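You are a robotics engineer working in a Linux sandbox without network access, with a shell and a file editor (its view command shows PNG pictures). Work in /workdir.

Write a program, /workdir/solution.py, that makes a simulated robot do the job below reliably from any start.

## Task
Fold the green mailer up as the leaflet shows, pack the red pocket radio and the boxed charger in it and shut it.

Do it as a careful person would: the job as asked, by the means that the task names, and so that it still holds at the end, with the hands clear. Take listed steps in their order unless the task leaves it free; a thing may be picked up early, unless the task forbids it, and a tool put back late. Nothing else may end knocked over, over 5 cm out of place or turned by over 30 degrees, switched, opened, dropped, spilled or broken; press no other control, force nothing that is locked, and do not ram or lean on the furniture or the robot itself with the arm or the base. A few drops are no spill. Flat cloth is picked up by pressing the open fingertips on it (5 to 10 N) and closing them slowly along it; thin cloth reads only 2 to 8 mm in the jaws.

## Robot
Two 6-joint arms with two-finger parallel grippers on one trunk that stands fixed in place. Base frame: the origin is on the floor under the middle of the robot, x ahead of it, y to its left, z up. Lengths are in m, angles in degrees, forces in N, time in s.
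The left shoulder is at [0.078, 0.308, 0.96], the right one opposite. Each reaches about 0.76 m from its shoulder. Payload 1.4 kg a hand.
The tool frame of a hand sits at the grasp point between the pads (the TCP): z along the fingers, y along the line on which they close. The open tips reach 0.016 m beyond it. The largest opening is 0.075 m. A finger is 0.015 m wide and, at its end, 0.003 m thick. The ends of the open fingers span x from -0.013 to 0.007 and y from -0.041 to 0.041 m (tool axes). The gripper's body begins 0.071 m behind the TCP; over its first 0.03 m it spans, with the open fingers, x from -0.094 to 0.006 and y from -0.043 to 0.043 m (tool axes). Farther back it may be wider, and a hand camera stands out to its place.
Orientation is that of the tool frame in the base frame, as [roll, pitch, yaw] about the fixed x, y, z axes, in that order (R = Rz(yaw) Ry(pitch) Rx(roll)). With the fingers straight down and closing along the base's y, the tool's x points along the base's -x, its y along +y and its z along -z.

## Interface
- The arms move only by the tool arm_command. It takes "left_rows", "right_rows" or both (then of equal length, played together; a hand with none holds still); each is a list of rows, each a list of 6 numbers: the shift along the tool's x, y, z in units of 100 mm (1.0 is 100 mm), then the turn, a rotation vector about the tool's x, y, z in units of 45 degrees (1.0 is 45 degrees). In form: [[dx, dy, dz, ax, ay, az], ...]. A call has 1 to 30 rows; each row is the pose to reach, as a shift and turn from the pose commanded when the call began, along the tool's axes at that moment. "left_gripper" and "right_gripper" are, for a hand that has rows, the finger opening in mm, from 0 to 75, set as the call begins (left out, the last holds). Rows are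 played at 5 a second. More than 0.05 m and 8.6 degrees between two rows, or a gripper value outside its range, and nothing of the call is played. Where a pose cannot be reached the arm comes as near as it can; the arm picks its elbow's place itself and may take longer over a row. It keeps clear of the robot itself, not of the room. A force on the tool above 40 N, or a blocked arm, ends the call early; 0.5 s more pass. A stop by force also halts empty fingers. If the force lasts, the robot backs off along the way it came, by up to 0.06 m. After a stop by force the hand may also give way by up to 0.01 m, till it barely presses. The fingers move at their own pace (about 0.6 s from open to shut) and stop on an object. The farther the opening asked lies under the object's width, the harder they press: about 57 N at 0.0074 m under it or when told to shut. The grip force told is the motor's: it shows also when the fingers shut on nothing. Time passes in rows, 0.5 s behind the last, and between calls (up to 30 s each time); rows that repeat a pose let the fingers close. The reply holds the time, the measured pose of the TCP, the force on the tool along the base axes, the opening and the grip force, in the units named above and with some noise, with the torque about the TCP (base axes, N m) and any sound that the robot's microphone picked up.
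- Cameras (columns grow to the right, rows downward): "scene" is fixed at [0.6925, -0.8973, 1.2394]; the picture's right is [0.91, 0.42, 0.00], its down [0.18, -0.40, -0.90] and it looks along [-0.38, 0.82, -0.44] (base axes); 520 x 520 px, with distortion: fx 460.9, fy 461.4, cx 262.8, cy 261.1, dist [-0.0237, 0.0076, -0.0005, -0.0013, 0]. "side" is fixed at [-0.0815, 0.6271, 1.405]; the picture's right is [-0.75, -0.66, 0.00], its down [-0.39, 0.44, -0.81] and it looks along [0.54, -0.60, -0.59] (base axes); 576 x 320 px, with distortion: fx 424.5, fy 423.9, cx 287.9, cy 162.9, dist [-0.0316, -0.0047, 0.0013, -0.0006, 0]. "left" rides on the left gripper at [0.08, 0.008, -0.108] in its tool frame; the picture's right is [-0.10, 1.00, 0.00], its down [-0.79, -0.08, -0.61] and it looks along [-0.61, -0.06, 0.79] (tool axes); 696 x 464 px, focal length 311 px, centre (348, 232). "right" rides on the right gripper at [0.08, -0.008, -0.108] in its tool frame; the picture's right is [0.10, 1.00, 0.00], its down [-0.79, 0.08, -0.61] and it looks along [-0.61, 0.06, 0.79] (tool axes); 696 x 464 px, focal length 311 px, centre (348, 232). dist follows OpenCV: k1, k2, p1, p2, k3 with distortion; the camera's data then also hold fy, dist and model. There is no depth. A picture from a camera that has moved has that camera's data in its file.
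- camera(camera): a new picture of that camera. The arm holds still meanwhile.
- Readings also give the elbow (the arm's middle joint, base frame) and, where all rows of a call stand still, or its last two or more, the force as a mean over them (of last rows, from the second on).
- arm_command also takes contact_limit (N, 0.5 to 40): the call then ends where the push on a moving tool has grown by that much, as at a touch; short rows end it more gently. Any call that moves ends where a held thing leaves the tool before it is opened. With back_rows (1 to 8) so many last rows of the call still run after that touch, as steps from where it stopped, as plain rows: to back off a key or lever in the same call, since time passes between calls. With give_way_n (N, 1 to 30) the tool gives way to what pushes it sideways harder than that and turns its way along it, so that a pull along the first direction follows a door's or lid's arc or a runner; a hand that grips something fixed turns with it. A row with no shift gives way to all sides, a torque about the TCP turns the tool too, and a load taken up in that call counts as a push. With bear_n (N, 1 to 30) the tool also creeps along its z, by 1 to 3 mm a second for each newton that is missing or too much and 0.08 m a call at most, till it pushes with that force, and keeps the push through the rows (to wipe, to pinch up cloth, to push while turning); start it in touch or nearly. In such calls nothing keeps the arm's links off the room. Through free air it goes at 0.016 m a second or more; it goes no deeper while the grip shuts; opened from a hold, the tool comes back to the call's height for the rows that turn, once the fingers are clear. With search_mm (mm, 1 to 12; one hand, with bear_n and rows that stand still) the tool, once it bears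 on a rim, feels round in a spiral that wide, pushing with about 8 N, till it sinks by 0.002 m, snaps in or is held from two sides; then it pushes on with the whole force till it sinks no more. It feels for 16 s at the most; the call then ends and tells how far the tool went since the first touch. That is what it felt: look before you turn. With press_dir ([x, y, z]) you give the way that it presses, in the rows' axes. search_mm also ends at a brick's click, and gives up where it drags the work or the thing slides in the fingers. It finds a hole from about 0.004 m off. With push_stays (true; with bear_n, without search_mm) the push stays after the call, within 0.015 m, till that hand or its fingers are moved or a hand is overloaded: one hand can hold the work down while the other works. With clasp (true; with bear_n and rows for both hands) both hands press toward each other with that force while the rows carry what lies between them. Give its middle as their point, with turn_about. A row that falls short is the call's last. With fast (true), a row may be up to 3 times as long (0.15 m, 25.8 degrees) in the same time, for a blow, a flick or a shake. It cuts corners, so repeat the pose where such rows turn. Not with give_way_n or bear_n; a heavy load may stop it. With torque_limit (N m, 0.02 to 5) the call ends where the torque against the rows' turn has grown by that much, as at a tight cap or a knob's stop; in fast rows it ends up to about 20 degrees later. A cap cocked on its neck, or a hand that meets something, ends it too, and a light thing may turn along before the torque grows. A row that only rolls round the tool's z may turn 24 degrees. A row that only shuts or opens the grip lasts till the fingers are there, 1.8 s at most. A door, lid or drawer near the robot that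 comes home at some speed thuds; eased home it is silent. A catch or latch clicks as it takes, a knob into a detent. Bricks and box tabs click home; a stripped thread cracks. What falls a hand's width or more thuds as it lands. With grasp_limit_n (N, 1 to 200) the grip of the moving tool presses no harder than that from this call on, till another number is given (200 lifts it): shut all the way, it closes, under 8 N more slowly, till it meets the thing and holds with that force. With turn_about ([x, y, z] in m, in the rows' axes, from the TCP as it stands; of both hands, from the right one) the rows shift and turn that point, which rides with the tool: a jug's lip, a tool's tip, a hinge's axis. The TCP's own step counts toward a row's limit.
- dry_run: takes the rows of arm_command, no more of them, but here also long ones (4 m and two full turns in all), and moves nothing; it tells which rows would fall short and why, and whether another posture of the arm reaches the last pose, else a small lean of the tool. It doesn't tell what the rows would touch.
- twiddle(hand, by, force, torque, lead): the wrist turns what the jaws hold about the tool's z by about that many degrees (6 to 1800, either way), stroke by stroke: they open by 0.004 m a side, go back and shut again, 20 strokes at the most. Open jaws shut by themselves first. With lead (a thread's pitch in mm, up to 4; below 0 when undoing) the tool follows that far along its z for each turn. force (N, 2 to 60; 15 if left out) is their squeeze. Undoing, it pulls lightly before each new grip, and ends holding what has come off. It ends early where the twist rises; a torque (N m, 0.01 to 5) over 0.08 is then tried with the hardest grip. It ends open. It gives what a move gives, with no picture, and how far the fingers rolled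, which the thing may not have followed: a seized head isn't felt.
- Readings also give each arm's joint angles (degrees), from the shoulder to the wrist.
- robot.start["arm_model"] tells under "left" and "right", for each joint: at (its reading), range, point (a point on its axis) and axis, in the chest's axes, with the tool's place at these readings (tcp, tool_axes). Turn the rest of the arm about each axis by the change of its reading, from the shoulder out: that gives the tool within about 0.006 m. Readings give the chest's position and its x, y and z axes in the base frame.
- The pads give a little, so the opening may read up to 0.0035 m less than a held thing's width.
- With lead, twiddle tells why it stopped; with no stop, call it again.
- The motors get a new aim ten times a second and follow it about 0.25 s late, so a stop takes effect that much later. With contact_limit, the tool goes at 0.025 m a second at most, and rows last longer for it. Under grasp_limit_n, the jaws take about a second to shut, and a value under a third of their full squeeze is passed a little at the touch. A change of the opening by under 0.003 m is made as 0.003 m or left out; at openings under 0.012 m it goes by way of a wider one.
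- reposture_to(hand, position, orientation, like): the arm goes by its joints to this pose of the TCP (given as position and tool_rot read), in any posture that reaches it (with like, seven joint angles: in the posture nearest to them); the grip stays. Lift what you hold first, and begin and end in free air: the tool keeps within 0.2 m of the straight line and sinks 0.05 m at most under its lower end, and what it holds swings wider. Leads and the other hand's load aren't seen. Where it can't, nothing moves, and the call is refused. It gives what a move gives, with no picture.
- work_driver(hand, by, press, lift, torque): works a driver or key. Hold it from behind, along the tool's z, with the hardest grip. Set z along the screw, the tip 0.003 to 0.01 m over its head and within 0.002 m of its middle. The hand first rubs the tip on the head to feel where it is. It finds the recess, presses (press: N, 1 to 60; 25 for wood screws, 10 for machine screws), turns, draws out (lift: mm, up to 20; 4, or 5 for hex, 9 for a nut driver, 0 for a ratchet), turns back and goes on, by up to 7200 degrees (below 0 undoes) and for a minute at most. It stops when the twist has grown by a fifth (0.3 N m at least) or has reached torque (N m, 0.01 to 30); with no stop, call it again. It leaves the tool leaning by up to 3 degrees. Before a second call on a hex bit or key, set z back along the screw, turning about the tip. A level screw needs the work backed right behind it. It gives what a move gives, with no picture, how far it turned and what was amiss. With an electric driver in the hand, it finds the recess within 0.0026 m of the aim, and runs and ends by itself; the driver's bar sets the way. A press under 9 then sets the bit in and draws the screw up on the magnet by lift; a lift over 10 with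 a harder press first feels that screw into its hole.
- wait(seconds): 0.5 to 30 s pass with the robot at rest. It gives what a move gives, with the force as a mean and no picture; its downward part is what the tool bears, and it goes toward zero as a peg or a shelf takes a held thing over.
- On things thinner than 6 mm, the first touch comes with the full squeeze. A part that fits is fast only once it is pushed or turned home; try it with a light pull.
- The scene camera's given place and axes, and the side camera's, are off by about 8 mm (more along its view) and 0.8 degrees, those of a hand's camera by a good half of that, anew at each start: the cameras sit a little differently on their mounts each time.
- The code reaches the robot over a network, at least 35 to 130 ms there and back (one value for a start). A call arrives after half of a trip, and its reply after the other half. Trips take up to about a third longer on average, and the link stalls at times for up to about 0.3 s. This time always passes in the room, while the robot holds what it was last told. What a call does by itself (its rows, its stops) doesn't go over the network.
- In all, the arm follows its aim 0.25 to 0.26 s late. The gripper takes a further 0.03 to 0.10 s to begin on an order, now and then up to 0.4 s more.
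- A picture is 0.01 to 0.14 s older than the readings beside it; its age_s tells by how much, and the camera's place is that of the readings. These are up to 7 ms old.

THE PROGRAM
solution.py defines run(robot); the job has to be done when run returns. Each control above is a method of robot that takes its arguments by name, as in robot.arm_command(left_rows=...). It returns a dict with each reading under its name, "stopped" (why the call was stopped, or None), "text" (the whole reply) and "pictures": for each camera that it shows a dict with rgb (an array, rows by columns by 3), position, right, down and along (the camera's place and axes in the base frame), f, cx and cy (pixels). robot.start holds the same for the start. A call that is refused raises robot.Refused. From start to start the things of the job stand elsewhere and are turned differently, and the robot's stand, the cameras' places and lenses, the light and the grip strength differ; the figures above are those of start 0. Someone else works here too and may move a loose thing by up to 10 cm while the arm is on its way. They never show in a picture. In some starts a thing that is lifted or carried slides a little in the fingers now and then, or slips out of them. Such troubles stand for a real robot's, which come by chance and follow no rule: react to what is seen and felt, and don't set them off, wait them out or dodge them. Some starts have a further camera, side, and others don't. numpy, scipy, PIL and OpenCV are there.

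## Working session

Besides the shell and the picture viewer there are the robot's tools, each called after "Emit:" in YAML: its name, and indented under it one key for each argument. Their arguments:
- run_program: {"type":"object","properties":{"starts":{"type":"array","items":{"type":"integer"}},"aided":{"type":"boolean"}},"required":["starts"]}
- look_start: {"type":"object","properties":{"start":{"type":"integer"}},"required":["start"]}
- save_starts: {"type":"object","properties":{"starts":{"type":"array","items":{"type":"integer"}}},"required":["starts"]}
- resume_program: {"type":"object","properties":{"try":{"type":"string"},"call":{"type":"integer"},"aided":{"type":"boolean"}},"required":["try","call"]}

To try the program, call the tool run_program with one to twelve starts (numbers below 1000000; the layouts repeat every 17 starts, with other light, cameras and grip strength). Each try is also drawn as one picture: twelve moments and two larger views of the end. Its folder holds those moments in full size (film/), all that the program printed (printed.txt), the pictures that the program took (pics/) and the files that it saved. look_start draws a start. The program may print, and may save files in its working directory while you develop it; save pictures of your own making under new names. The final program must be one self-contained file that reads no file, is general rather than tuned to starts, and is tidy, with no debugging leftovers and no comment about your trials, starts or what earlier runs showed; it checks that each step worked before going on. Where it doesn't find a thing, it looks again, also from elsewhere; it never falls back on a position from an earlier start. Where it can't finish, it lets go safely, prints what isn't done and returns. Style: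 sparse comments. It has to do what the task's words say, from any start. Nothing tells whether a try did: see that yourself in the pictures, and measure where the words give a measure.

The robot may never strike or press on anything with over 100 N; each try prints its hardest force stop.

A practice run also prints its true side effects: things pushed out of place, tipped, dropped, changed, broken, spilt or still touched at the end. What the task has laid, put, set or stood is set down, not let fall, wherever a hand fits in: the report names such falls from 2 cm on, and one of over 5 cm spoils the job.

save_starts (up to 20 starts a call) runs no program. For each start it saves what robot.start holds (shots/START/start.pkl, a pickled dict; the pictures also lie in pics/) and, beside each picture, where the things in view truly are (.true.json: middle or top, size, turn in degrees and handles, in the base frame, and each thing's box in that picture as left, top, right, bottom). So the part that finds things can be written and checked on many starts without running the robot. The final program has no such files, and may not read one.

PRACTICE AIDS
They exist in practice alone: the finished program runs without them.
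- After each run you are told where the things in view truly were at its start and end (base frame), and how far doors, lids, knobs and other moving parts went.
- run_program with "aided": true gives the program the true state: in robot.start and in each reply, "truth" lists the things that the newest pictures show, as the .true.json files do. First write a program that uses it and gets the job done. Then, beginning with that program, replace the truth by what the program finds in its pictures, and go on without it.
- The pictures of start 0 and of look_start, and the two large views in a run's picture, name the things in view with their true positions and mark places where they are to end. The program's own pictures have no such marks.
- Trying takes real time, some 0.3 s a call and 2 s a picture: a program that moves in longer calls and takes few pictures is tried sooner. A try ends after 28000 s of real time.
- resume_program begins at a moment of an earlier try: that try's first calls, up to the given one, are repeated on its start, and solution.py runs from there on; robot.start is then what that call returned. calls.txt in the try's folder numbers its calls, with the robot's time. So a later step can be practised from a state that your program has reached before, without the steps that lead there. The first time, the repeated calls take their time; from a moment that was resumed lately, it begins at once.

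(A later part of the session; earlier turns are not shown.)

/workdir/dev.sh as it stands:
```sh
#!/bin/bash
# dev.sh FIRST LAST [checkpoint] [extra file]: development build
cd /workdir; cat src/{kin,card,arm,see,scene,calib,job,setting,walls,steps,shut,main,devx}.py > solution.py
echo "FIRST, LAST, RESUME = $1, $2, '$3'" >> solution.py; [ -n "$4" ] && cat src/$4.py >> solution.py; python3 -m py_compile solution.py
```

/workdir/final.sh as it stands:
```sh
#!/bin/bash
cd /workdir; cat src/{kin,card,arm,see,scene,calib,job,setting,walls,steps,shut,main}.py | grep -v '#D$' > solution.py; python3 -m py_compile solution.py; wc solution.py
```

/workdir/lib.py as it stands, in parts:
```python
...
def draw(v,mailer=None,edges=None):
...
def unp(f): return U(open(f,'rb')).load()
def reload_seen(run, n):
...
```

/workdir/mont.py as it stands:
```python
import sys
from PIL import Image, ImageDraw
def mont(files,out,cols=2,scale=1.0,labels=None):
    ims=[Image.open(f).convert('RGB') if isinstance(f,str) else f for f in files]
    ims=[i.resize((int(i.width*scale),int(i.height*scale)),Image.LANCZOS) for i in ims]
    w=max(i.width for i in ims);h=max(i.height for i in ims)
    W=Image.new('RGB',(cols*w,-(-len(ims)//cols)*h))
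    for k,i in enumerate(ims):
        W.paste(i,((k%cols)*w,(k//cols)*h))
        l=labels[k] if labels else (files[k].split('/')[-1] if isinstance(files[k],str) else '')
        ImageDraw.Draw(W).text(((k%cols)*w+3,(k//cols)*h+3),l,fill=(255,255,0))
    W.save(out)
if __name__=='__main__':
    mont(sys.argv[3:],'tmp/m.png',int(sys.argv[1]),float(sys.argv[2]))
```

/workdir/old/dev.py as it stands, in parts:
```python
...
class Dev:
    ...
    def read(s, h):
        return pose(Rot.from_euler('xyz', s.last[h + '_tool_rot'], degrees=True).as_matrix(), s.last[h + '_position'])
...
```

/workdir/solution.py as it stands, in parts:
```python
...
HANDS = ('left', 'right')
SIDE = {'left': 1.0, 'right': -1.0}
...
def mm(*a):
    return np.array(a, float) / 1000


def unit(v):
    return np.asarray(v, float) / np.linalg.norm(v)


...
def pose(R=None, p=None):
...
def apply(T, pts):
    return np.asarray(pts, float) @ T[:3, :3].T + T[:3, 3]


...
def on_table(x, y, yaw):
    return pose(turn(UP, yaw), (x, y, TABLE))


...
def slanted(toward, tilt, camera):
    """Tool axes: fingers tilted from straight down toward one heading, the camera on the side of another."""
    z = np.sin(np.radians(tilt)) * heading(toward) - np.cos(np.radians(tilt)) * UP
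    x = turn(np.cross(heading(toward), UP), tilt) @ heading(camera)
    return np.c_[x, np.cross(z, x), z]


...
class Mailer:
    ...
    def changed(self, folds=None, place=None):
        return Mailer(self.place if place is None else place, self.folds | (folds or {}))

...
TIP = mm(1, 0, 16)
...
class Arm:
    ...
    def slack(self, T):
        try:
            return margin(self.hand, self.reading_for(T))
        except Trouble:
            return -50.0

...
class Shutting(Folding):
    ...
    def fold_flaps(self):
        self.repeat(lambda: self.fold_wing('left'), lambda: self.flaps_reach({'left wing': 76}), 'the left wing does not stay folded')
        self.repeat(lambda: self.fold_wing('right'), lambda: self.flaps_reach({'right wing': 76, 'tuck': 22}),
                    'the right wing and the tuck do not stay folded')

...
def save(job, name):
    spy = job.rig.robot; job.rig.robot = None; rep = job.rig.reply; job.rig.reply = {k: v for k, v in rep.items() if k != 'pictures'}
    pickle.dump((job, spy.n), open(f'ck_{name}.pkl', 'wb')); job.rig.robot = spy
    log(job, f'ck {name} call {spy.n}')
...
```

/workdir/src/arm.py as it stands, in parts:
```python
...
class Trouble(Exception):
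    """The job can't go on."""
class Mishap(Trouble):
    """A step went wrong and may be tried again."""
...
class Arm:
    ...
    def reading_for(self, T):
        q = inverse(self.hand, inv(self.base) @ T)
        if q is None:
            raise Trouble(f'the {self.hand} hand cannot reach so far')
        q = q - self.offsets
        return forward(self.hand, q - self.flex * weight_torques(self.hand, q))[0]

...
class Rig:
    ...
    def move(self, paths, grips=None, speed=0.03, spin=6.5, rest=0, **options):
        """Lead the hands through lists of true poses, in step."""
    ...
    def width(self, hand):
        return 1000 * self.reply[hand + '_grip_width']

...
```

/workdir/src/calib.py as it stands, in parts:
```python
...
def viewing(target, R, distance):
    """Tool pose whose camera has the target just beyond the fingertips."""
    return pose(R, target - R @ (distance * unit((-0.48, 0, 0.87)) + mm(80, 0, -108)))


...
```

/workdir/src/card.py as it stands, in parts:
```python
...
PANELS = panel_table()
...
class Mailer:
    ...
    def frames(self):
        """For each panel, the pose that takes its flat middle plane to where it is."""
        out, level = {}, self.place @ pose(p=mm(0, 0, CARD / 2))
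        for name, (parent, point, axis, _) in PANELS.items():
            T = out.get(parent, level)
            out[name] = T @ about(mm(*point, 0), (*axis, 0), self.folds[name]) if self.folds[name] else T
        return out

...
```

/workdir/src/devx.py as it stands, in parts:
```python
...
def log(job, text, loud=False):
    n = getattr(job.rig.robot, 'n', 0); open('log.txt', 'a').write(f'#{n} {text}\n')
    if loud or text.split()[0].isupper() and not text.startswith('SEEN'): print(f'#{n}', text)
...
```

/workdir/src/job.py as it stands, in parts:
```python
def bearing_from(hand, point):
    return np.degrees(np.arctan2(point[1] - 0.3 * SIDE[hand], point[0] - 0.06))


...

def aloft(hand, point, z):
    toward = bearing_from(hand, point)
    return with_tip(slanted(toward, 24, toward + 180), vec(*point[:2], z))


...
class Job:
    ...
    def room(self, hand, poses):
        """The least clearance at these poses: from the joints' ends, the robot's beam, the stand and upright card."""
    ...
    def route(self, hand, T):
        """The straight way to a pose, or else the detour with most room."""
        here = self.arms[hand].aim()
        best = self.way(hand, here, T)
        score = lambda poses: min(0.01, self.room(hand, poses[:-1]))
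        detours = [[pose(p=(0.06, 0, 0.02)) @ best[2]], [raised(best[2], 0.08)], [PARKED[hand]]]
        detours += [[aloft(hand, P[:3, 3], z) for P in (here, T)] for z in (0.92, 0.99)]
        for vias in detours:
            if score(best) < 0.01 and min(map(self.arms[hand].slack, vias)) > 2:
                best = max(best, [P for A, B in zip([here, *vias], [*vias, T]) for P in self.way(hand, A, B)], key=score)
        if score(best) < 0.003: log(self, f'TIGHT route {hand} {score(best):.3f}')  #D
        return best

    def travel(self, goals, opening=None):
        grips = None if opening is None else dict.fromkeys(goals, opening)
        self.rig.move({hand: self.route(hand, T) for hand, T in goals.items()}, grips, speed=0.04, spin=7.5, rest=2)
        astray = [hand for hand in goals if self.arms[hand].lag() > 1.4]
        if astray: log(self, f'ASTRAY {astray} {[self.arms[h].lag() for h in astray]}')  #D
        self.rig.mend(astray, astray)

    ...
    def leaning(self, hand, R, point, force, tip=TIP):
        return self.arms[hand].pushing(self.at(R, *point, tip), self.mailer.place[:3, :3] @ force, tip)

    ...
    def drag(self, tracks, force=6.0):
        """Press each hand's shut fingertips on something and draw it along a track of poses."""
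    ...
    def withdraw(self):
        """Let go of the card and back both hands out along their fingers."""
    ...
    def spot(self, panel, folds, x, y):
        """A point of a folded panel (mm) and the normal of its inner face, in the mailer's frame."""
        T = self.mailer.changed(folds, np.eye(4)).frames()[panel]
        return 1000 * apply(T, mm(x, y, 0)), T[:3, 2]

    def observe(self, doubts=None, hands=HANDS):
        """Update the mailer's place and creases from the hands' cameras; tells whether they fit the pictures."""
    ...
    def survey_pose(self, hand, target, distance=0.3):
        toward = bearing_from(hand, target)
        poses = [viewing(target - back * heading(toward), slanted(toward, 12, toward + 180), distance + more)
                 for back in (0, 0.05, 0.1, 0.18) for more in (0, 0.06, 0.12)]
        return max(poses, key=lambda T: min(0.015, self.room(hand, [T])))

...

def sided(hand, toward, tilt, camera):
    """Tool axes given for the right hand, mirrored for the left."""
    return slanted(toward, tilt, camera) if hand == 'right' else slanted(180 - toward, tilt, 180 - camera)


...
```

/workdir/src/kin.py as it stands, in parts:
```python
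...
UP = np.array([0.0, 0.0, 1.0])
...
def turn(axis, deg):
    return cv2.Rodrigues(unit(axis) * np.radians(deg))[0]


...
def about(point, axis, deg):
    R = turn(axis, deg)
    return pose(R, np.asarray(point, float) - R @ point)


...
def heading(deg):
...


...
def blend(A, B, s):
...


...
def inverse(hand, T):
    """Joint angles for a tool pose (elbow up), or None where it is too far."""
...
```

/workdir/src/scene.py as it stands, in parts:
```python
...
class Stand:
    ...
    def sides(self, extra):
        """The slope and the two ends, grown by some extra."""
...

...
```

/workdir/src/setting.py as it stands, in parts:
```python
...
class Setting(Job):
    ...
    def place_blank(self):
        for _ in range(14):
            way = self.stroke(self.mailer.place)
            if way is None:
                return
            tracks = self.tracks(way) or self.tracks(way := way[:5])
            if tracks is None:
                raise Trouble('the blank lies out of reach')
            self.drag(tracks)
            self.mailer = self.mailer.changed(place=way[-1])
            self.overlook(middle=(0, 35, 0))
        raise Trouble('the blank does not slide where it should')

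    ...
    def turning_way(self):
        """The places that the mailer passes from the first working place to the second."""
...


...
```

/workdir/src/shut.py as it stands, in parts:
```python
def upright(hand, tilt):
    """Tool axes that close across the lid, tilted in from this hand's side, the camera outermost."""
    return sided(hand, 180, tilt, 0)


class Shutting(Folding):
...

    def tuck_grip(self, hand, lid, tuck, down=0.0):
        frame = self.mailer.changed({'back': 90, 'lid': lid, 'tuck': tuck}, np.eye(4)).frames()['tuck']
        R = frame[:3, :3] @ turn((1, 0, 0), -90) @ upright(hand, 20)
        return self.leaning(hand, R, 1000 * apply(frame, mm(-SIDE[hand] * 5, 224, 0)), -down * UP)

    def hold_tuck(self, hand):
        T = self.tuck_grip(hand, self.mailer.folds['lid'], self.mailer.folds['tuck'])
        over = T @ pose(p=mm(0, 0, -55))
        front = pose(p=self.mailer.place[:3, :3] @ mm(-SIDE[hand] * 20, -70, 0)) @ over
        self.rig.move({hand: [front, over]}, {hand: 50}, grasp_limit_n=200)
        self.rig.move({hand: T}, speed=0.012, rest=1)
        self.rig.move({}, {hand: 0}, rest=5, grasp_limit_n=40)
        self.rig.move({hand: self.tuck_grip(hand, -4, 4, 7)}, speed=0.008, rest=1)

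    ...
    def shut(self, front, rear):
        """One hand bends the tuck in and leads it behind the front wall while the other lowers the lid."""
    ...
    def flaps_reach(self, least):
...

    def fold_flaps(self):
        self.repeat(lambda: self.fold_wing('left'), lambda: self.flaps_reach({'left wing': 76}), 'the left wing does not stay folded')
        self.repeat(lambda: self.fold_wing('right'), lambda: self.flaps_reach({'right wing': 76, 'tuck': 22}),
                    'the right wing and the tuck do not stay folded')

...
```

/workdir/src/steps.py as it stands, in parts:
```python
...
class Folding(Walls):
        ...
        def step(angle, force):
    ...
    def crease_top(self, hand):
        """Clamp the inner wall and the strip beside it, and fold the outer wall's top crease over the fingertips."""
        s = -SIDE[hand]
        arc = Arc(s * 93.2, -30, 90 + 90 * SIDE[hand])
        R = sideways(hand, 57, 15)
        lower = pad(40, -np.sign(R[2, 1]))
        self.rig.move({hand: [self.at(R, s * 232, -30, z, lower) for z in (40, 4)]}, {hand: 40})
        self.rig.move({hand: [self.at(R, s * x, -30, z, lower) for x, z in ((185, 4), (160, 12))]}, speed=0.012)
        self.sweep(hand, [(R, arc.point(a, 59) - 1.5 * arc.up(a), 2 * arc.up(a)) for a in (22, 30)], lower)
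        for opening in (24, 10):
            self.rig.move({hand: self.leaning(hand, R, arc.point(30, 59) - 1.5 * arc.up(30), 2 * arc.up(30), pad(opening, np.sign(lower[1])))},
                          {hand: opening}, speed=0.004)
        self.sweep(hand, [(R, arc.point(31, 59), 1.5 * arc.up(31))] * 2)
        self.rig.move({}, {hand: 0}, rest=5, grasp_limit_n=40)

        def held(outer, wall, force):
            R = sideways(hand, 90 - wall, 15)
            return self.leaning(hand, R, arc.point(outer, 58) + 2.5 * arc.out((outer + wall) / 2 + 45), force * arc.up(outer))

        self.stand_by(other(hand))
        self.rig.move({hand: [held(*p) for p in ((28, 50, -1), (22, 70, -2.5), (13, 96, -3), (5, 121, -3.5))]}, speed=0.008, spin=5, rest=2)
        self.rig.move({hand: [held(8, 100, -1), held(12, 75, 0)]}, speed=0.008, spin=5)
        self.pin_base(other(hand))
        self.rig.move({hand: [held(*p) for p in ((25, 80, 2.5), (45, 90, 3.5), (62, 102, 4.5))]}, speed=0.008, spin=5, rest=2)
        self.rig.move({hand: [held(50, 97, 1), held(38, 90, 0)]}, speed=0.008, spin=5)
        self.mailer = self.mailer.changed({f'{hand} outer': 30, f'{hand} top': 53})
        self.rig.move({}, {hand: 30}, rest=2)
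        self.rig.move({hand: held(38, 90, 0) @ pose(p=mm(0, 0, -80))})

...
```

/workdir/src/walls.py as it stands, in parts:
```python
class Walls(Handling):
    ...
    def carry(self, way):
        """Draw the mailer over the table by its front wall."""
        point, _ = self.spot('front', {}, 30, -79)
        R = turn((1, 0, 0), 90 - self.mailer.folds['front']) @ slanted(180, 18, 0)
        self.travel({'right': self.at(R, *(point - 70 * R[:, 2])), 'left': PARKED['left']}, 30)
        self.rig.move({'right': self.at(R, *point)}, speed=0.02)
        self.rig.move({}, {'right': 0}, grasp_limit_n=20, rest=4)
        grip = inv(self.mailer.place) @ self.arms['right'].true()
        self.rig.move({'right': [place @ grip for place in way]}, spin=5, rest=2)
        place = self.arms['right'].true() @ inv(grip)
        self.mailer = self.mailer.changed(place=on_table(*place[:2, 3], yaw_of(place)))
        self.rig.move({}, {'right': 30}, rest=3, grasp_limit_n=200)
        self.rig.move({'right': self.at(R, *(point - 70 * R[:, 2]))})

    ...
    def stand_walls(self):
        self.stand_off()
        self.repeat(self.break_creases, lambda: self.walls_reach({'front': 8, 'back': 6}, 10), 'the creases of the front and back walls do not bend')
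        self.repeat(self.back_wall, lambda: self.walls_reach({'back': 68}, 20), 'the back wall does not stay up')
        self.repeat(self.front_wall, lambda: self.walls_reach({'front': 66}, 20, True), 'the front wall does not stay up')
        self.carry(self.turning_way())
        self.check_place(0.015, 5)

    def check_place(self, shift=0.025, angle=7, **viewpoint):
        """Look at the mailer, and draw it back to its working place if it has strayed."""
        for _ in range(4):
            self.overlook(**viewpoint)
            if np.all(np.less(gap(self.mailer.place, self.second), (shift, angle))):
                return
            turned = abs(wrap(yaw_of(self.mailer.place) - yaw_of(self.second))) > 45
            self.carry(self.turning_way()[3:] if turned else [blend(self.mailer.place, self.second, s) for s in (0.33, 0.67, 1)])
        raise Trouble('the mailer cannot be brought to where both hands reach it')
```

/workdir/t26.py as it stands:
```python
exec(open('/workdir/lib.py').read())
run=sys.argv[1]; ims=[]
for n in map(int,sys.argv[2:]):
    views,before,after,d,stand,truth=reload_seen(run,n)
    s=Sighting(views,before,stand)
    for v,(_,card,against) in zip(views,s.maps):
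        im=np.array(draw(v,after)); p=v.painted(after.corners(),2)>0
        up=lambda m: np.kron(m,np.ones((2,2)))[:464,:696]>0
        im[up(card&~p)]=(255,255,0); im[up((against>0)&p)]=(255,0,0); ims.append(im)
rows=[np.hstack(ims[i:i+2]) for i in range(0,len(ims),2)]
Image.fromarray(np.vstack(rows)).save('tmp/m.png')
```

View /workdir/tmp/m.png

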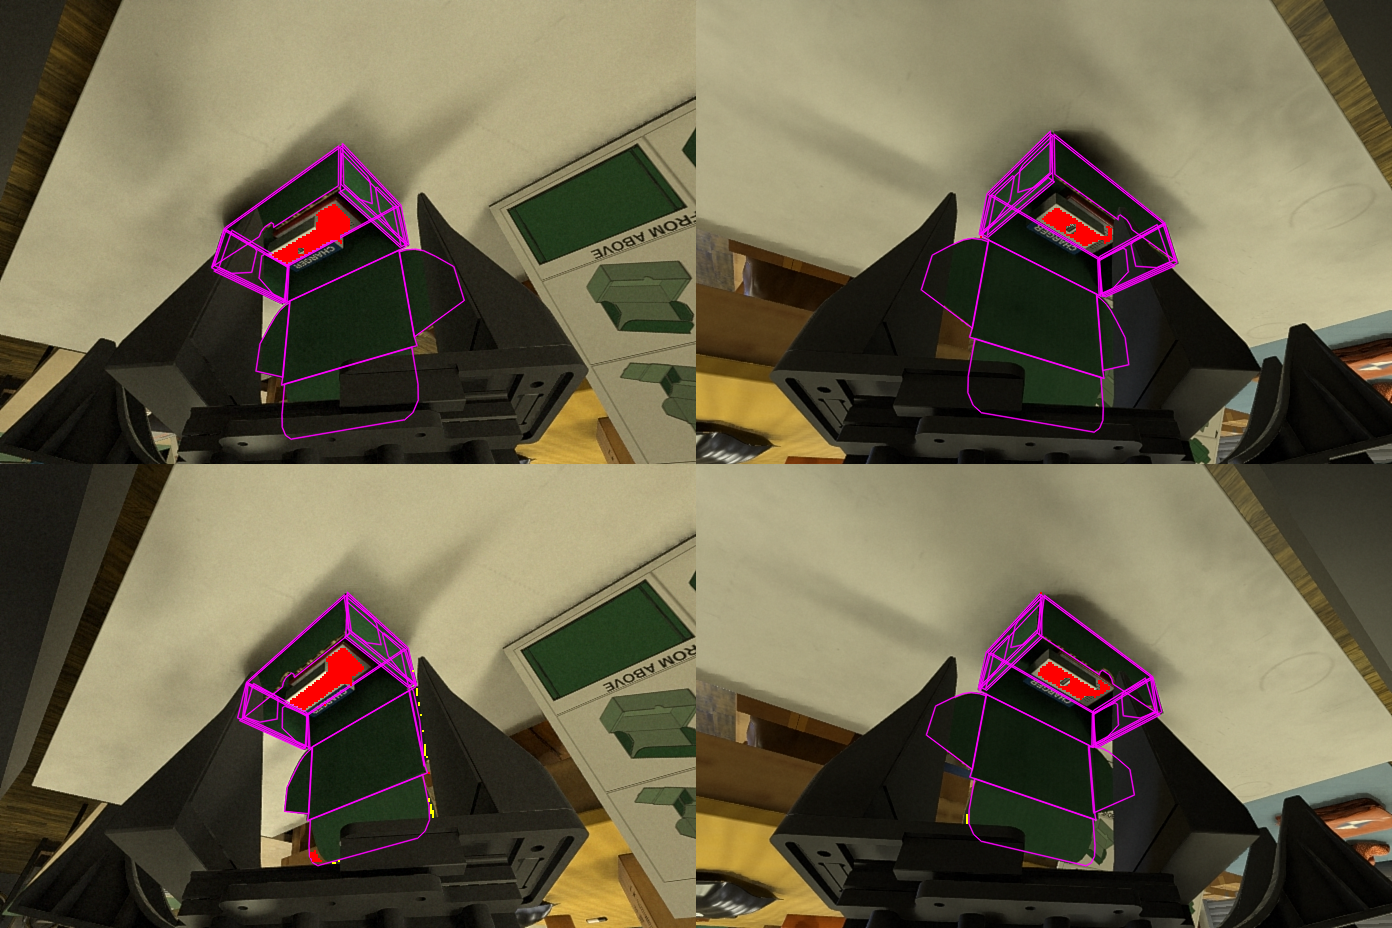

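```bash
cd /workdir && cat src/calib.py
```

```text
HAND_HULL = np.array([(x, s * y, z) for s in (1, -1) for x, y, z in (
    (0, 41, 16), (-80, 60, -60), (6, 60, -60), (-94, 60, -100), (6, 60, -100), (105, 30, -95), (105, 30, -140),
    (-80, 35, -200), (-10, 35, -200))]) / 1000
HULL_POINTS = (HAND_HULL[:, None] + HAND_HULL).reshape(-1, 3) / 2
HULL_PLANES = ConvexHull(HAND_HULL).equations
PARKED = {hand: pose(slanted(0, 10, 180), (0.27, 0.43 * SIDE[hand], 0.93)) for hand in HANDS}


def viewing(target, R, distance):
    """Tool pose whose camera has the target just beyond the fingertips."""
    return pose(R, target - R @ (distance * unit((-0.48, 0, 0.87)) + mm(80, 0, -108)))


def aloft(T):
    """Whether the hand is well above the near part of the table and clear of the robot's beam."""
    x, _, z = apply(T, HAND_HULL).T
    return z.min() > TABLE + 0.08 and np.all((x > 0.16) | (z > 0.98)) and np.all(x < 0.37 + 0.6 * (z - TABLE))


def varied_views(arm, target, count, known):
    """Safe poses that show the target, with joint angles as unlike each other and the known ones as can be."""
    rng, s, pool = np.random.default_rng(len(known)), SIDE[arm.hand], []
    for _ in range(1500):
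        R = slanted(s * rng.uniform(-170, 60), rng.uniform(0, 55), 180 + s * rng.uniform(-140, 50))
        T = viewing(target + rng.uniform(-0.05, 0.05, 3) * (1, 1, 0), R, rng.uniform(0.24, 0.42))
        if (R @ unit((-0.48, 0, 0.87)))[2] < -0.68 and s * apply(T, HAND_HULL)[:, 1].min() > -0.3 and aloft(T) \
                and margin(arm.hand, T) > 6:
            pool.append((inverse(arm.hand, T), T))
    chosen, known, last = [], list(known) or [inverse(arm.hand, PARKED[arm.hand])], PARKED[arm.hand]
    while pool and len(chosen) < count:
        spread = [min(np.linalg.norm((q - k) * (1.5, 1.5, 1.5, 1, 1, 0.6)) for k in known) for q, _ in pool]
        q, T = pool.pop(int(np.argmax(spread)))
        way = [blend(A, T, t) for A in (last, PARKED[arm.hand]) for t in np.linspace(0.1, 0.9, 7)]
        if all(aloft(W) and margin(arm.hand, W) > 2 for W in way):
            chosen.append(T)
            known.append(q)
            last = T
    return chosen


class Calibration:
    """Finds the arms' and hand cameras' errors from pictures of the flat blank."""
    DOUBT = vec(1.2, 1, 1, 3, 3, 3, 0.3, 0.6, 0.05, 8, 4, 2.5, 0.5, 0.5, 0.5, 4, 4, 4, 0.1, 0.1)

    def __init__(self, rig):
        self.rig, self.places, self.sights, self.corners = rig, [], [], {}
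        self.errors = np.zeros((2, len(self.DOUBT)))
        self.views = []

    def survey(self, place, count):
        """Take pictures of the blank where it lies now; gives its exact place, or None if it was moved meanwhile."""
        self.rig.move(PARKED, speed=0.042, spin=7.5, rest=2)
        before, earlier = self.rig.look('scene'), len(self.sights)
        self.places.append(place)
        self.views = []
        for hand, arm in self.rig.arms.items():
            known = [s[1] for s in self.sights if s[0] == hand]
            good = 0
            for T in varied_views(arm, apply(place, mm(0, 50, 0)), 2 * count + 2, known):
                self.rig.move({hand: T}, {hand: 75}, speed=0.042, spin=7.5, rest=2)
                good += self.add(self.rig.look(hand))
                if good == count:
                    break
            self.rig.move({hand: PARKED[hand]}, speed=0.042, spin=7.5, rest=2)
            if good + len(known) < 3:
                raise Trouble(f'the {hand} camera did not get a clear view of the blank')
        if green_has_moved(before, self.rig.look('scene')):
            del self.sights[earlier:], self.places[-1]
            return None
        for hand, arm in self.rig.arms.items():
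            if hand not in self.corners or self.corners[hand][1] is None:
                own = [v for v in self.views if v.camera == hand]
                self.corners[hand] = (own[0], finger_corners(own, arm.stated_mount))
        self.solve()
        for view in self.views:
            self.rig.locate(view)
        return self.places[-1]

    def add(self, view):
        self.views.append(view)
        place = self.places[-1]
        weights = register(view, Mailer(place))
        if weights is None:
            place = find_blank([view])[0]
            weights = register(view, Mailer(place))
        if weights is None:
            return False
        q = inverse(view.camera, view.tool)
        self.sights.append((view.camera, q, weight_torques(view.camera, q), len(self.places) - 1,
                            inv(view.pose) @ place, weights))
        return True

    def solve(self):
        def unpack(x):
            errors = x[:self.errors.size].reshape(2, -1)
            moved = [P @ nudge((0, 0, d[0], d[1], d[2], 0)) for P, d in zip(self.places, x[errors.size:].reshape(-1, 3))]
            for arm, e in zip(self.rig.arms.values(), errors):
                shoulder = pose(p=joint_lines(arm.hand)[0][0])
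                arm.offsets, arm.base = e[:6], shoulder @ nudge(e[6:12]) @ inv(shoulder)
                arm.mount = arm.stated_mount @ nudge(e[12:18])
                arm.flex = FLEX + vec(0, 0, 0, e[18], e[19], 0)
            return errors, moved

        def misses(x):
            errors, places = unpack(x)
            out = [(errors / self.DOUBT).ravel()]
            for hand, q, torques, epoch, seen, weights in self.sights:
                arm = self.rig.arms[hand]
                D = seen @ inv(places[epoch]) @ arm.base @ forward(hand, q + arm.offsets + arm.flex * torques)[0] @ arm.mount
                out.append(weights @ np.r_[np.degrees(cv2.Rodrigues(D[:3, :3])[0].ravel()), 1000 * D[:3, 3]])
            for hand, (view, uv) in self.corners.items():
                if uv is not None:
                    out.append((view.project(FINGER_CORNERS, self.rig.arms[hand].mount) - uv).ravel() / 0.4)
            return np.concatenate(out)

        x = np.r_[self.errors.ravel(), np.zeros(3 * len(self.places))]
        x = least_squares(misses, x, max_nfev=6).x
        self.fit = least_squares(misses, x, loss='soft_l1', f_scale=2.0, max_nfev=8)
        self.errors, self.places = unpack(self.fit.x)
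```

```bash
cd /workdir && sed -i 's/def aloft(hand, point, z)/def hovering(hand, point, z)/; s/\[aloft(hand, P/[hovering(hand, P/' src/job.py && cat > dup.py <<'E'
import ast, collections, sys
t=ast.parse(open('solution.py').read()); c=collections.Counter()
for n in t.body:
    if isinstance(n,(ast.FunctionDef,ast.ClassDef)): c[n.name]+=1
    elif isinstance(n,ast.Assign):
        for x in n.targets:
            for y in ast.walk(x):
                if isinstance(y,ast.Name): c[y.id]+=1
m=collections.Counter(f.name for n in t.body if isinstance(n,ast.ClassDef) and n.name in 'Job Setting Handling Walls Folding Shutting'.split() for f in n.body if isinstance(f,ast.FunctionDef))
d=[k for k,v in (c+m).items() if (c[k]>1 or m[k]>1) and k!='run']
if d: print('DUPLICATES',d)
E
echo 'python3 dup.py' >> dev.sh; echo 'python3 dup.py' >> final.sh; ./dev.sh 0 9; cat > t27.py <<'E'
exec(open('/workdir/lib.py').read())
job,n=unp('runs/073_start30/ck_8.pkl')
views,before,after,d,stand,truth=reload_seen('073_start30',433)
ims=[]
for c in (0.35,0.40):
  job.mailer=job.mailer.changed({'left wing':85,'tuck':0},place=on_table(c,-.03,-90))
  for tilt,dist,sw in ((30,.34,0),(40,.34,0),(50,.34,0),(40,.38,0),(50,.38,0),(40,.34,15),(50,.34,15),(50,.3,15),(60,.3,15)):
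    row=[]; o=[]; Ts={}
    for h,v in zip(HANDS,views):
        tg=apply(job.mailer.place,mm(0,25,115)); tw=bearing_from(h,tg)-SIDE[h]*sw; R=slanted(tw,tilt,tw+180)
        T=pose(R,tg-R@(dist*unit((-0.27,0,0.96))+mm(80,0,-108))); Ts[h]=T
        o.append((h,round(job.room(h,[T]),3),round(job.arms[h].slack(T)),(apply(T,TIP)*1000).round().tolist()))
        v.pose=T@job.arms[h].mount; row.append(np.array(draw(v,job.mailer)))
    print(c,tilt,dist,sw,o)
    if c==.4 and (tilt,dist,sw) in ((40,.34,0),(50,.34,15)): ims.append(np.hstack(row))
Image.fromarray(np.vstack(ims)).resize((1044,696)).save('tmp/m.png')
E
python3 t27.py
```

```text
0.35 30 0.34 0 [('left', np.float64(0.101), 32, [297.0, 52.0, 1025.0]), ('right', np.float64(0.109), 29, [289.0, -104.0, 1025.0])]
0.35 40 0.34 0 [('left', np.float64(0.082), 49, [278.0, 72.0, 1002.0]), ('right', np.float64(0.08), 42, [268.0, -122.0, 1002.0])]
0.35 50 0.34 0 [('left', np.float64(0.037), 37, [262.0, 89.0, 976.0]), ('right', np.float64(0.037), 33, [250.0, -137.0, 976.0])]
0.35 40 0.38 0 [('left', np.float64(0.096), 41, [255.0, 96.0, 1025.0]), ('right', np.float64(0.092), 34, [243.0, -143.0, 1025.0])]
0.35 50 0.38 0 [('left', np.float64(0.054), 38, [236.0, 115.0, 992.0]), ('right', np.float64(0.053), 35, [223.0, -161.0, 992.0])]
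0.35 40 0.34 15 [('left', np.float64(0.091), 46, [308.0, 93.0, 1002.0]), ('right', np.float64(0.082), 39, [296.0, -146.0, 1002.0])]
0.35 50 0.34 15 [('left', np.float64(0.052), 41, [296.0, 114.0, 976.0]), ('right', np.float64(0.037), 38, [282.0, -165.0, 976.0])]
0.35 50 0.3 15 [('left', np.float64(0.058), 42, [314.0, 82.0, 959.0]), ('right', np.float64(0.039), 37, [303.0, -135.0, 959.0])]
0.35 60 0.3 15 [('left', np.float64(0.05), 25, [306.0, 96.0, 935.0]), ('right', np.float64(0.019), 21, [294.0, -149.0, 935.0])]
0.4 30 0.34 0 [('left', np.float64(0.107), 32, [341.0, 46.0, 1025.0]), ('right', np.float64(0.114), 30, [334.0, -97.0, 1025.0])]
0.4 40 0.34 0 [('left', np.float64(0.091), 51, [321.0, 64.0, 1002.0]), ('right', np.float64(0.09), 46, [312.0, -114.0, 1002.0])]
0.4 50 0.34 0 [('left', np.float64(0.037), 41, [303.0, 80.0, 976.0]), ('right', np.float64(0.037), 37, [293.0, -128.0, 976.0])]
0.4 40 0.38 0 [('left', np.float64(0.104), 44, [296.0, 87.0, 1025.0]), ('right', np.float64(0.103), 38, [285.0, -133.0, 1025.0])]
0.4 50 0.38 0 [('left', np.float64(0.054), 41, [276.0, 105.0, 992.0]), ('right', np.float64(0.053), 37, [264.0, -149.0, 992.0])]
0.4 40 0.34 15 [('left', np.float64(0.1), 48, [349.0, 88.0, 1002.0]), ('right', np.float64(0.091), 43, [337.0, -140.0, 1002.0])]
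0.4 50 0.34 15 [('left', np.float64(0.07), 46, [336.0, 108.0, 976.0]), ('right', np.float64(0.053), 41, [323.0, -158.0, 976.0])]
0.4 50 0.3 15 [('left', np.float64(0.073), 47, [356.0, 77.0, 959.0]), ('right', np.float64(0.063), 42, [346.0, -130.0, 959.0])]
0.4 60 0.3 15 [('left', np.float64(0.069), 30, [347.0, 91.0, 935.0]), ('right', np.float64(0.052), 25, [335.0, -143.0, 935.0])]
```

View /workdir/tmp/m.png

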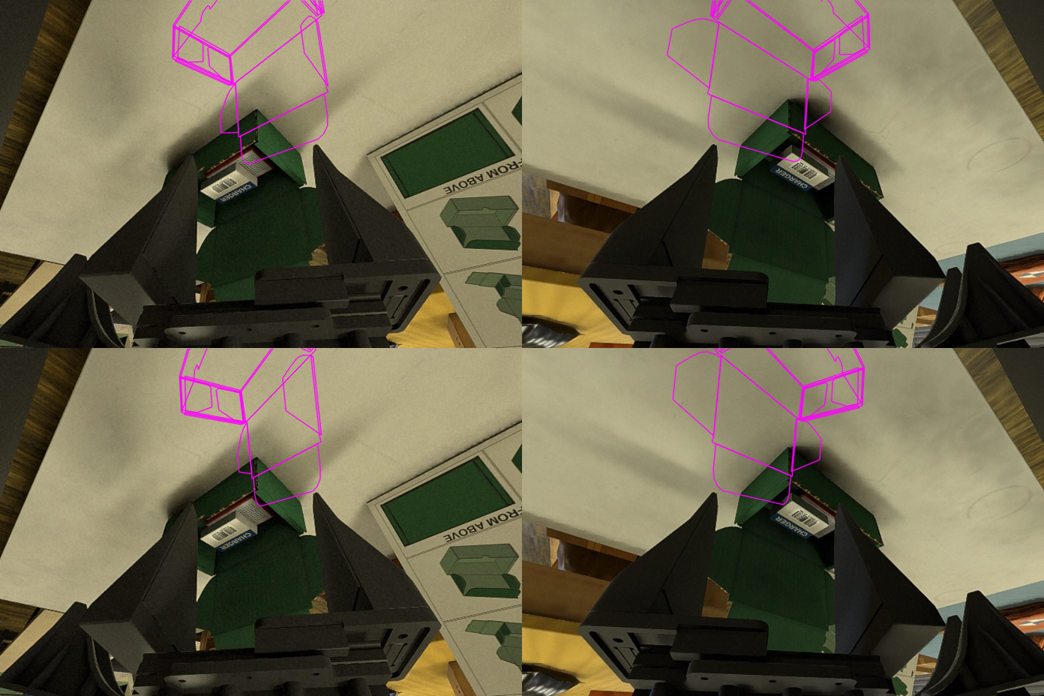

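```bash
cd /workdir && grep -E "crease_top" runs/072_start30/trace.txt | sed -n '9,14p' | cut -c1-150; grep -hE "^#(27[2-6]|156) " runs/072_start30/texts.txt | grep -o "^#[0-9]*\|left_grip_width: [0-9.]*"| paste - - ; grep -E "^#(437|438|459) " runs/073_start30/texts.txt | cut -c1-20; grep -n "overlook\|survey_pose\|check_place" src/{job,setting,walls,steps,shut}.py | cut -c1-170
```

```text
#271 crease_top<side<<lambda> l n6 tip[370, 125, 771] dq[-0.1, 0.5, 0.1, -0.1, 1.1, -0.3] F[0, 0, 0] w2
#272 unpin<stand_by<crease_top r n11 tip[383, -53, 821] dq[-0.3, -0.1, -0.0, -0.1, -0.4, 0.1] F[-2, -1, -2] w0
#273 stand_by<crease_top<side r n2 tip[373, -90, 830] dq[-0.1, 0.0, -0.1, -0.0, 0.1, -0.0] F[3, 2, -1] w0
#274 crease_top<side<<lambda> l n22 tip[370, 131, 751] dq[-0.1, -1.2, -0.4, 1.1, 0.4, -0.2] F[-2, 3, 5] w2
#275 crease_top<side<<lambda> l n10 tip[369, 132, 754] dq[-0.0, 0.1, 0.3, -0.2, 0.1, -0.2] F[1, -1, 0] w2
#276 pin<pin_base<crease_top r n2 tip[382, -54, 821] dq[-0.0, -0.0, -0.2, 0.3, 0.4, 0.2] F[-4, -2, 2] w0
#156	left_grip_width: 0.0295
#272	left_grip_width: 0.0025
#273	left_grip_width: 0.0025
#274	left_grip_width: 0.0022
#275	left_grip_width: 0.0022
#276	left_grip_width: 0.0022
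#437 'time: 840.2\nl
#438 'time: 842.0\nl
#459 'time: 878.5\nl
src/job.py:174:    def survey_pose(self, hand, target, distance=0.3):
src/job.py:180:    def overlook(self, doubts=None, middle=(0, -20, 30)):
src/job.py:184:            self.travel({hand: self.survey_pose(hand, target + (0, SIDE[hand] * aside, 0), distance) for hand in HANDS}, 75)
src/setting.py:108:            self.overlook(middle=(0, 35, 0))
src/setting.py:120:            self.overlook(middle=(0, 35, 0))
src/setting.py:298:        self.overlook(middle=(0, 35, 0))
src/walls.py:77:            self.overlook(doubts)
src/walls.py:88:        self.check_place(0.015, 5)
src/walls.py:90:    def check_place(self, shift=0.025, angle=7, **viewpoint):
src/walls.py:93:            self.overlook(**viewpoint)
src/steps.py:52:        self.check_place(doubts={f'{hand} outer': 12, f'{hand} top': 20, f'{hand} inner': 5})
src/steps.py:171:                self.check_place(doubts=dict.fromkeys(names, 40) | {'front': 8, 'back': 8})
src/steps.py:194:        self.check_place(doubts=dict.fromkeys(parts, 3 if self.rig.clicks > clicks else 20) | {'front': 5, 'back': 5})
src/shut.py:41:        self.check_place()
src/shut.py:143:        self.check_place(doubts=dict.fromkeys(least, 20) | {'lid': 6, 'back': 4}, middle=(0, -30, 60))
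src/shut.py:158:            self.overlook({'lid': 20, 'tuck': 20}, (0, -30, 60))
```

```bash
cd /workdir && python3 - <<'E'
s=open('src/job.py').read()
old=s[s.index("    def survey_pose(self"):s.index("def sided(")]
new='''    def box_view(self, hand, farther, middle=(0, -20, 30)):
        target = apply(self.mailer.place, mm(*middle)) + (0, SIDE[hand] * (0.08 + farther), 0)
        toward = bearing_from(hand, target)
        poses = [viewing(target - back * heading(toward), slanted(toward, 12, toward + 180), distance + farther)
                 for back in (0, 0.05, 0.1, 0.18) for distance in (0.3, 0.36, 0.42)]
        return max(poses, key=lambda T: min(0.015, self.room(hand, [T])))

    def blank_view(self, hand, farther):
        return self.box_view(hand, farther, (0, 35, 0))

    def lid_view(self, hand, farther):
        target = apply(self.mailer.place, mm(0, 25, 85))
        toward = bearing_from(hand, target) - 10 * SIDE[hand]
        return viewing(target, slanted(toward, 32, toward + 180), 0.37 + farther) @ about(mm(80, 0, -108), (0, 1, 0), -9)

    def overlook(self, doubts=None, view=None):
        """Look at the mailer from both sides."""
        for farther in (0, 0.06, 0.03):
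            self.attempt(lambda: self.travel({hand: (view or self.box_view)(hand, farther) for hand in HANDS}, 75))
            if self.observe(doubts):
                return
            doubts = dict.fromkeys(list(PANELS)[1:], 15)
        raise Trouble('the mailer is not seen in the shape that it should have')

    def clamp(self, hand, force):
        self.rig.move({}, {hand: 0}, rest=5, grasp_limit_n=force)
        if not 1.1 < self.rig.width(hand) < 7:
            raise Mishap('the fingers missed the card')

    def attempt(self, step):
        try:
            step()
        except Mishap as mishap:
            log(self, f'MISHAP {str(mishap)[:70]}')  #D
            self.withdraw()

    def repeat(self, step, check, what, tries=3):
        """Do a step till a check finds it done."""
        for _ in range(tries):
            self.attempt(step)
            if check():
                return
            log(self, 'AGAIN ' + what)  #D
        raise Trouble(what)


'''
s=s.replace(old,new)
open('src/job.py','w').write(s)
s=open('src/setting.py').read()
s=s.replace("self.overlook(middle=(0, 35, 0))","self.overlook(view=self.blank_view)")
s=s.replace("""            self.drag(tracks)
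            self.mailer""","""            self.attempt(lambda: self.drag(tracks))
            self.mailer""")
open('src/setting.py','w').write(s)
s=open('src/walls.py').read()
s=s.replace("""        self.rig.move({}, {'right': 0}, grasp_limit_n=20, rest=4)
""","""        self.clamp('right', 20)
""")
s=s.replace("self.carry(self.turning_way())\n","self.attempt(lambda: self.carry(self.turning_way()))\n")
s=s.replace("""            self.carry(self.turning_way()[3:] if turned else [blend(self.mailer.place, self.second, s) for s in (0.33, 0.67, 1)])
""","""            way = self.turning_way()[3:] if turned else [blend(self.mailer.place, self.second, s) for s in (0.33, 0.67, 1)]
            self.attempt(lambda: self.carry(way))
""")
open('src/walls.py','w').write(s)
s=open('src/steps.py').read()
s=s.replace("self.rig.move({}, {hand: 0}, rest=5, grasp_limit_n=40)","self.clamp(hand, 40)")
open('src/steps.py','w').write(s)
s=open('src/shut.py').read()
s=s.replace("self.rig.move({}, {hand: 0}, rest=5, grasp_limit_n=40)","self.clamp(hand, 40)")
s=s.replace("""        T = self.tuck_grip(hand, self.mailer.folds['lid'], self.mailer.folds['tuck'])
""","""        folds = self.mailer.folds
        T = self.tuck_grip(hand, folds['lid'] + folds['back'] - 90, folds['tuck'])
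""")
s=s.replace("""self.check_place(doubts=dict.fromkeys(least, 20) | {'lid': 6, 'back': 4}, middle=(0, -30, 60))""","""self.check_place(doubts={'lid': 5, 'tuck': 10} | dict.fromkeys(least, 20), view=self.lid_view)""")
s=s.replace("""    def fold_flaps(self):
""","""    def fold_flaps(self):
        self.flaps_reach({})
""")
s=s.replace("self.overlook({'lid': 20, 'tuck': 20}, (0, -30, 60))","self.overlook({'lid': 20, 'tuck': 20}, self.lid_view)")
open('src/shut.py','w').write(s)
E
cat > t27.py <<'E'
exec(open('/workdir/lib.py').read())
job,n=unp('runs/073_start30/ck_8.pkl')
views,before,after,d,stand,truth=reload_seen('073_start30',433)
ims=[]
for c in (0.35,0.40):
    job.mailer=job.mailer.changed({'left wing':85,'tuck':0,'lid':0},place=on_table(c,-.03,-90)); row=[]
    for h,v in zip(HANDS,views):
        T=job.lid_view(h,0); print(h,round(job.room(h,[T]),3),round(job.arms[h].slack(T)),(apply(T,TIP)*1000).round().tolist(),round(job.room(h,[job.lid_view(h,.06)]),3))
        v.pose=T@job.arms[h].mount; row.append(np.array(draw(v,job.mailer)))
Image.fromarray(np.hstack(row)).resize((900,300)).save('tmp/m.png')
E
python3 t27.py
```

```text
left 0.049 43 [274.0, 122.0, 963.0] 0.071
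right 0.043 39 [259.0, -171.0, 963.0] 0.06
left 0.056 48 [313.0, 114.0, 963.0] 0.071
right 0.049 43 [300.0, -162.0, 963.0] 0.069
```

View /workdir/tmp/m.png

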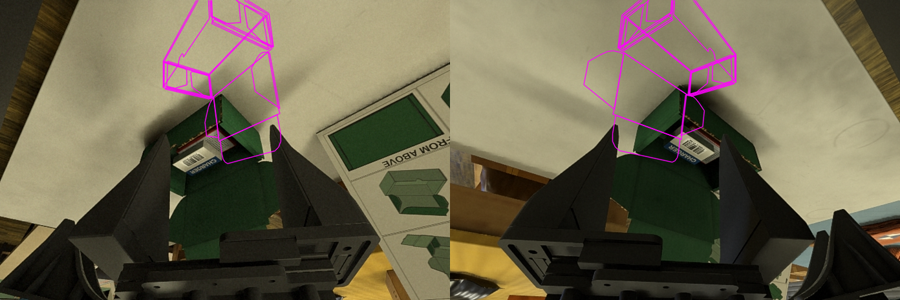

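```bash
cd /workdir && ./dev.sh 8 9 073_start30/ck_8.pkl
```

```text
(no output)
```

Emit:
resume_program:
  try: "073_start30"
  call: 433
  aided: true

```text
start 30: the program ran to its end; ended at 836 s after 4 calls; force stops 0; side effects: none; picture: runs/074_start30/film.png
truly, at the start (base frame, m): green mailer middle [0.395, -0.043, 0.741], turned 150.0 degrees; red pocket radio middle [0.375, -0.462, 0.749], turned -123.0 degrees; green mailer inside top [0.393, -0.046, 0.743], turned 150.0 degrees; boxed charger middle [0.438, 0.331, 0.748], turned -108.0 degrees; green mailer right front ear middle [0.338, 0.082, 0.741], turned to -0.0 degrees (shut 90.0, open 0.0); green mailer right wall top middle [0.261, 0.035, 0.741], turned to -0.0 degrees (shut 90.0, open 0.0); green mailer right inner wall middle [0.234, 0.051, 0.741], turned to -0.0 degrees (shut 90.0, open 0.0); green mailer right outer wall middle [0.289, 0.019, 0.741], turned to -0.0 degrees (shut 90.0, open 0.0); green mailer front wall middle [0.436, 0.026, 0.741], turned to 0.0 degrees (shut 90.0, open 0.0); green mailer lid middle [0.314, -0.181, 0.741], turned to -0.0 degrees (shut 90.0, open 0.0); green mailer right lid wing middle [0.225, -0.129, 0.741], turned to 0.0 degrees (shut 90.0, open 0.0); green mailer back wall middle [0.354, -0.113, 0.741], turned to -0.0 degrees (shut 90.0, open 0.0); green mailer tuck flap middle [0.276, -0.245, 0.741], turned to -0.0 degrees (shut 90.0, open 0.0); green mailer right back ear middle [0.258, -0.054, 0.741], turned to 0.0 degrees (shut 90.0, open 0.0); green mailer left lid wing middle [0.403, -0.233, 0.741], turned to 0.0 degrees (shut 90.0, open 0.0); green mailer left back ear middle [0.452, -0.168, 0.741], turned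 to 0.0 degrees (shut 90.0, open 0.0)
truly, at the end (base frame, m): green mailer middle [0.396, -0.023, 0.742], turned -94.0 degrees; red pocket radio middle [0.405, -0.014, 0.752], turned -96.0 degrees; green mailer inside top [0.4, -0.023, 0.743], turned -94.0 degrees; boxed charger middle [0.406, -0.038, 0.77], turned -95.0 degrees; green mailer left lid wing middle [0.458, 0.076, 0.85], turned to -0.0 degrees (shut 90.0, open 0.0); green mailer right lid wing middle [0.443, -0.13, 0.85], turned to -1.4 degrees (shut 90.0, open 0.0); green mailer left wall top middle [0.404, 0.067, 0.799], turned to 95.0 degrees (shut 90.0, open 0.0); green mailer right wall top middle [0.389, -0.113, 0.799], turned to 94.9 degrees (shut 90.0, open 0.0); green mailer left outer wall middle [0.404, 0.071, 0.771], turned to 89.5 degrees (shut 90.0, open 0.0); green mailer right outer wall middle [0.389, -0.116, 0.771], turned to 89.5 degrees (shut 90.0, open 0.0); green mailer left inner wall middle [0.403, 0.064, 0.771], turned to 84.3 degrees (shut 90.0, open 0.0); green mailer right inner wall middle [0.39, -0.109, 0.771], turned to 84.3 degrees (shut 90.0, open 0.0); leaflet middle [0.624, 0.35, 0.873], turned -90.0 degrees; green mailer lid middle [0.45, -0.027, 0.849], turned to -1.3 degrees (shut 90.0, open 0.0); green mailer tuck flap middle [0.463, -0.028, 0.922], turned to -23.2 degrees (shut 90.0, open 0.0); green mailer front wall middle [0.345, -0.019, 0.77], turned to 89.4 degrees (shut 90.0, open 0.0)
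truly, parts that move: green mailer right front ear turns from 90 (shut) to 0 (open) degrees: -0 at the start, -0 to 89.4 on the way, 89.4 at the end; green mailer right wall top turns from 90 (shut) to 0 (open) degrees: -0 at the start, -0 to 95 on the way, 94.9 at the end; green mailer right inner wall turns from 90 (shut) to 0 (open) degrees: -0 at the start, -0 to 84.3 on the way, 84.3 at the end; green mailer right outer wall turns from 90 (shut) to 0 (open) degrees: -0 at the start, -0 to 89.5 on the way, 89.5 at the end; green mailer front wall turns from 90 (shut) to 0 (open) degrees: 0 at the start, 0 to 89.4 on the way, 89.4 at the end; green mailer lid turns from 90 (shut) to 0 (open) degrees: -0 at the start, -1.5 to -0 on the way, -1.3 at the end; green mailer right lid wing turns from 90 (shut) to 0 (open) degrees: 0 at the start, -1.4 to 0 on the way, -1.4 at the end; green mailer back wall turns from 90 (shut) to 0 (open) degrees: -0 at the start, -0 to 89.4 on the way, 89.4 at the end
#437 TROUBLE in the wings and the tuck: the right hand cannot reach so far
```

```bash
cd /workdir && cat runs/074_start30/log.txt | cut -c1-200; python3 t26.py 074_start30 436; python3 - <<'E'
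exec(open('/workdir/lib.py').read())
job,n=unp('runs/073_start30/ck_8.pkl')
for c in (.35,.38,.405):
  job.mailer=job.mailer.changed(place=on_table(c,-.03,-94))
  for h in HANDS:
    o=[]
    for tuck in (-25,-15,-8,0,10):
        T=job.tuck_grip(h,-2,tuck); over=T@pose(p=mm(0,0,-55)); front = pose(p=job.mailer.place[:3, :3] @ mm(-SIDE[h] * 20, -70, 0)) @ over
        o.append([round(job.arms[h].slack(x)) for x in (front,over,T)])
    print(c,h,o)
E
```

```text
#433 --- the wings and the tuck t0
#436 SEEN [398. -22.] -94 moved [-0. -2.] 0 mis 0.079>0.078 err [2.0, 1.0, 0] l=3/-1 t=-25/-23
#437 TROUBLE in the wings and the tuck: the right hand cannot reach so farTraceback (most recent call last):
  File "<stdin>", line 8, in <module>
  File "<string>", line 58, in tuck_grip
  File "<string>", line 80, in leaning
  File "<string>", line 79, in pushing
Trouble: the left hand cannot reach so far
```

View /workdir/tmp/m.png

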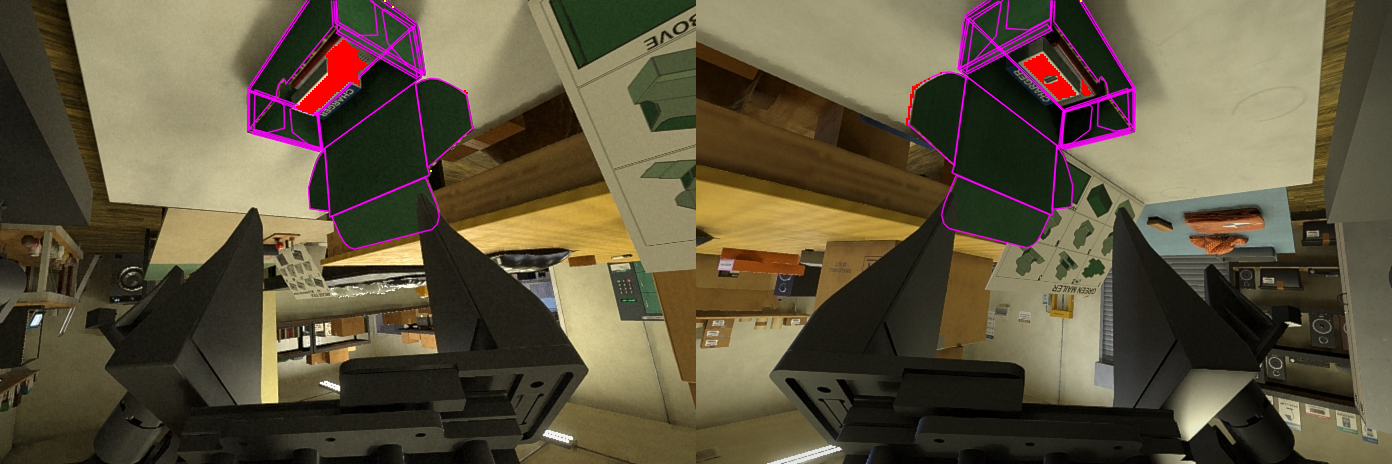

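```bash
cd /workdir && python3 - <<'E'
s=open('src/shut.py').read()
old=s[s.index("    def tuck_grip("):s.index("    def hold_tuck(")]
new='''    def tuck_grip(self, hand, lid, tuck, down=0.0):
        point, _ = self.spot('tuck', {'back': 90, 'lid': lid, 'tuck': tuck}, -SIDE[hand] * 5, 224)
        return self.leaning(hand, turn((1, 0, 0), max(0, lid + tuck)) @ upright(hand, 20), point, -down * UP)

'''
s=s.replace(old,new)
open('src/shut.py','w').write(s)
E
cat > t28.py <<'E'
exec(open('/workdir/lib.py').read())
job,n=unp('runs/073_start30/ck_8.pkl')
job.mailer=job.mailer.changed({'back':90,'lid':0,'tuck':0}, np.eye(4)); fr=job.mailer.changed({'tuck':30,'lid':-5}).frames()['tuck']
print(np.abs(fr[:3,:3]@turn((1,0,0),-90)-turn((1,0,0),25)).max())
for c,y,yaw in ((.34,-.03,-90),(.36,-.03,-90),(.38,-.03,-90),(.395,-.03,-90),(.41,-.03,-90),(.38,-.045,-90),(.38,-.01,-90),(.38,0,-90),(.38,-.03,-96),(.38,-.03,-84)):
  job.mailer=job.mailer.changed(place=on_table(c,y,yaw)); o=[]
  for h in HANDS:
    for tuck in (-22,0):
      try:
        T=job.tuck_grip(h,-2,tuck); over=T@pose(p=mm(0,0,-55)); front = pose(p=job.mailer.place[:3, :3] @ mm(-SIDE[h] * 20, -70, 0)) @ over
        o.append([round(job.arms[h].slack(x)) for x in (front,over,T,job.tuck_grip(h,-4,4,7))])
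      except Trouble: o.append(None)
  print(c,y,yaw,o, inverse('left',job.arms['left'].reading_for(job.tuck_grip('left',0,0)@pose(p=mm(0,0,-55)))))
E
python3 t28.py
```

```text
1.1102230246251565e-16
0.34 -0.03 -90 [[24, 14, 25, 24], [24, 15, 26, 24], [21, 14, 25, 24], [21, 14, 26, 24]] [ 41.65  34.8   57.36  72.78  75.37 -48.02]
0.36 -0.03 -90 [[22, 9, 21, 21], [22, 10, 22, 21], [20, 11, 22, 22], [20, 11, 23, 22]] [ 40.    40.03  48.71  76.65  75.   -49.7 ]
0.38 -0.03 -90 [[20, 2, 17, 16], [20, 4, 18, 16], [18, 7, 19, 18], [18, 8, 19, 18]] [ 38.45  46.83  36.79  82.21  74.68 -51.27]
0.395 -0.03 -90 [[18, -50, 8, 11], [18, -50, 12, 11], [16, 3, 16, 15], [16, 4, 16, 15]] [ 37.36  56.92  17.59  91.63  74.45 -52.39]Traceback (most recent call last):
  File "/workdir/t28.py", line 13, in <module>
    print(c,y,yaw,o, inverse('left',job.arms['left'].reading_for(job.tuck_grip('left',0,0)@pose(p=mm(0,0,-55)))))
                                    ~~~~~~~~~~~~~~~~~~~~~~~~~~~~^^^^^^^^^^^^^^^^^^^^^^^^^^^^^^^^^^^^^^^^^^^^^^^
  File "<string>", line 65, in reading_for
Trouble: the left hand cannot reach so far
```

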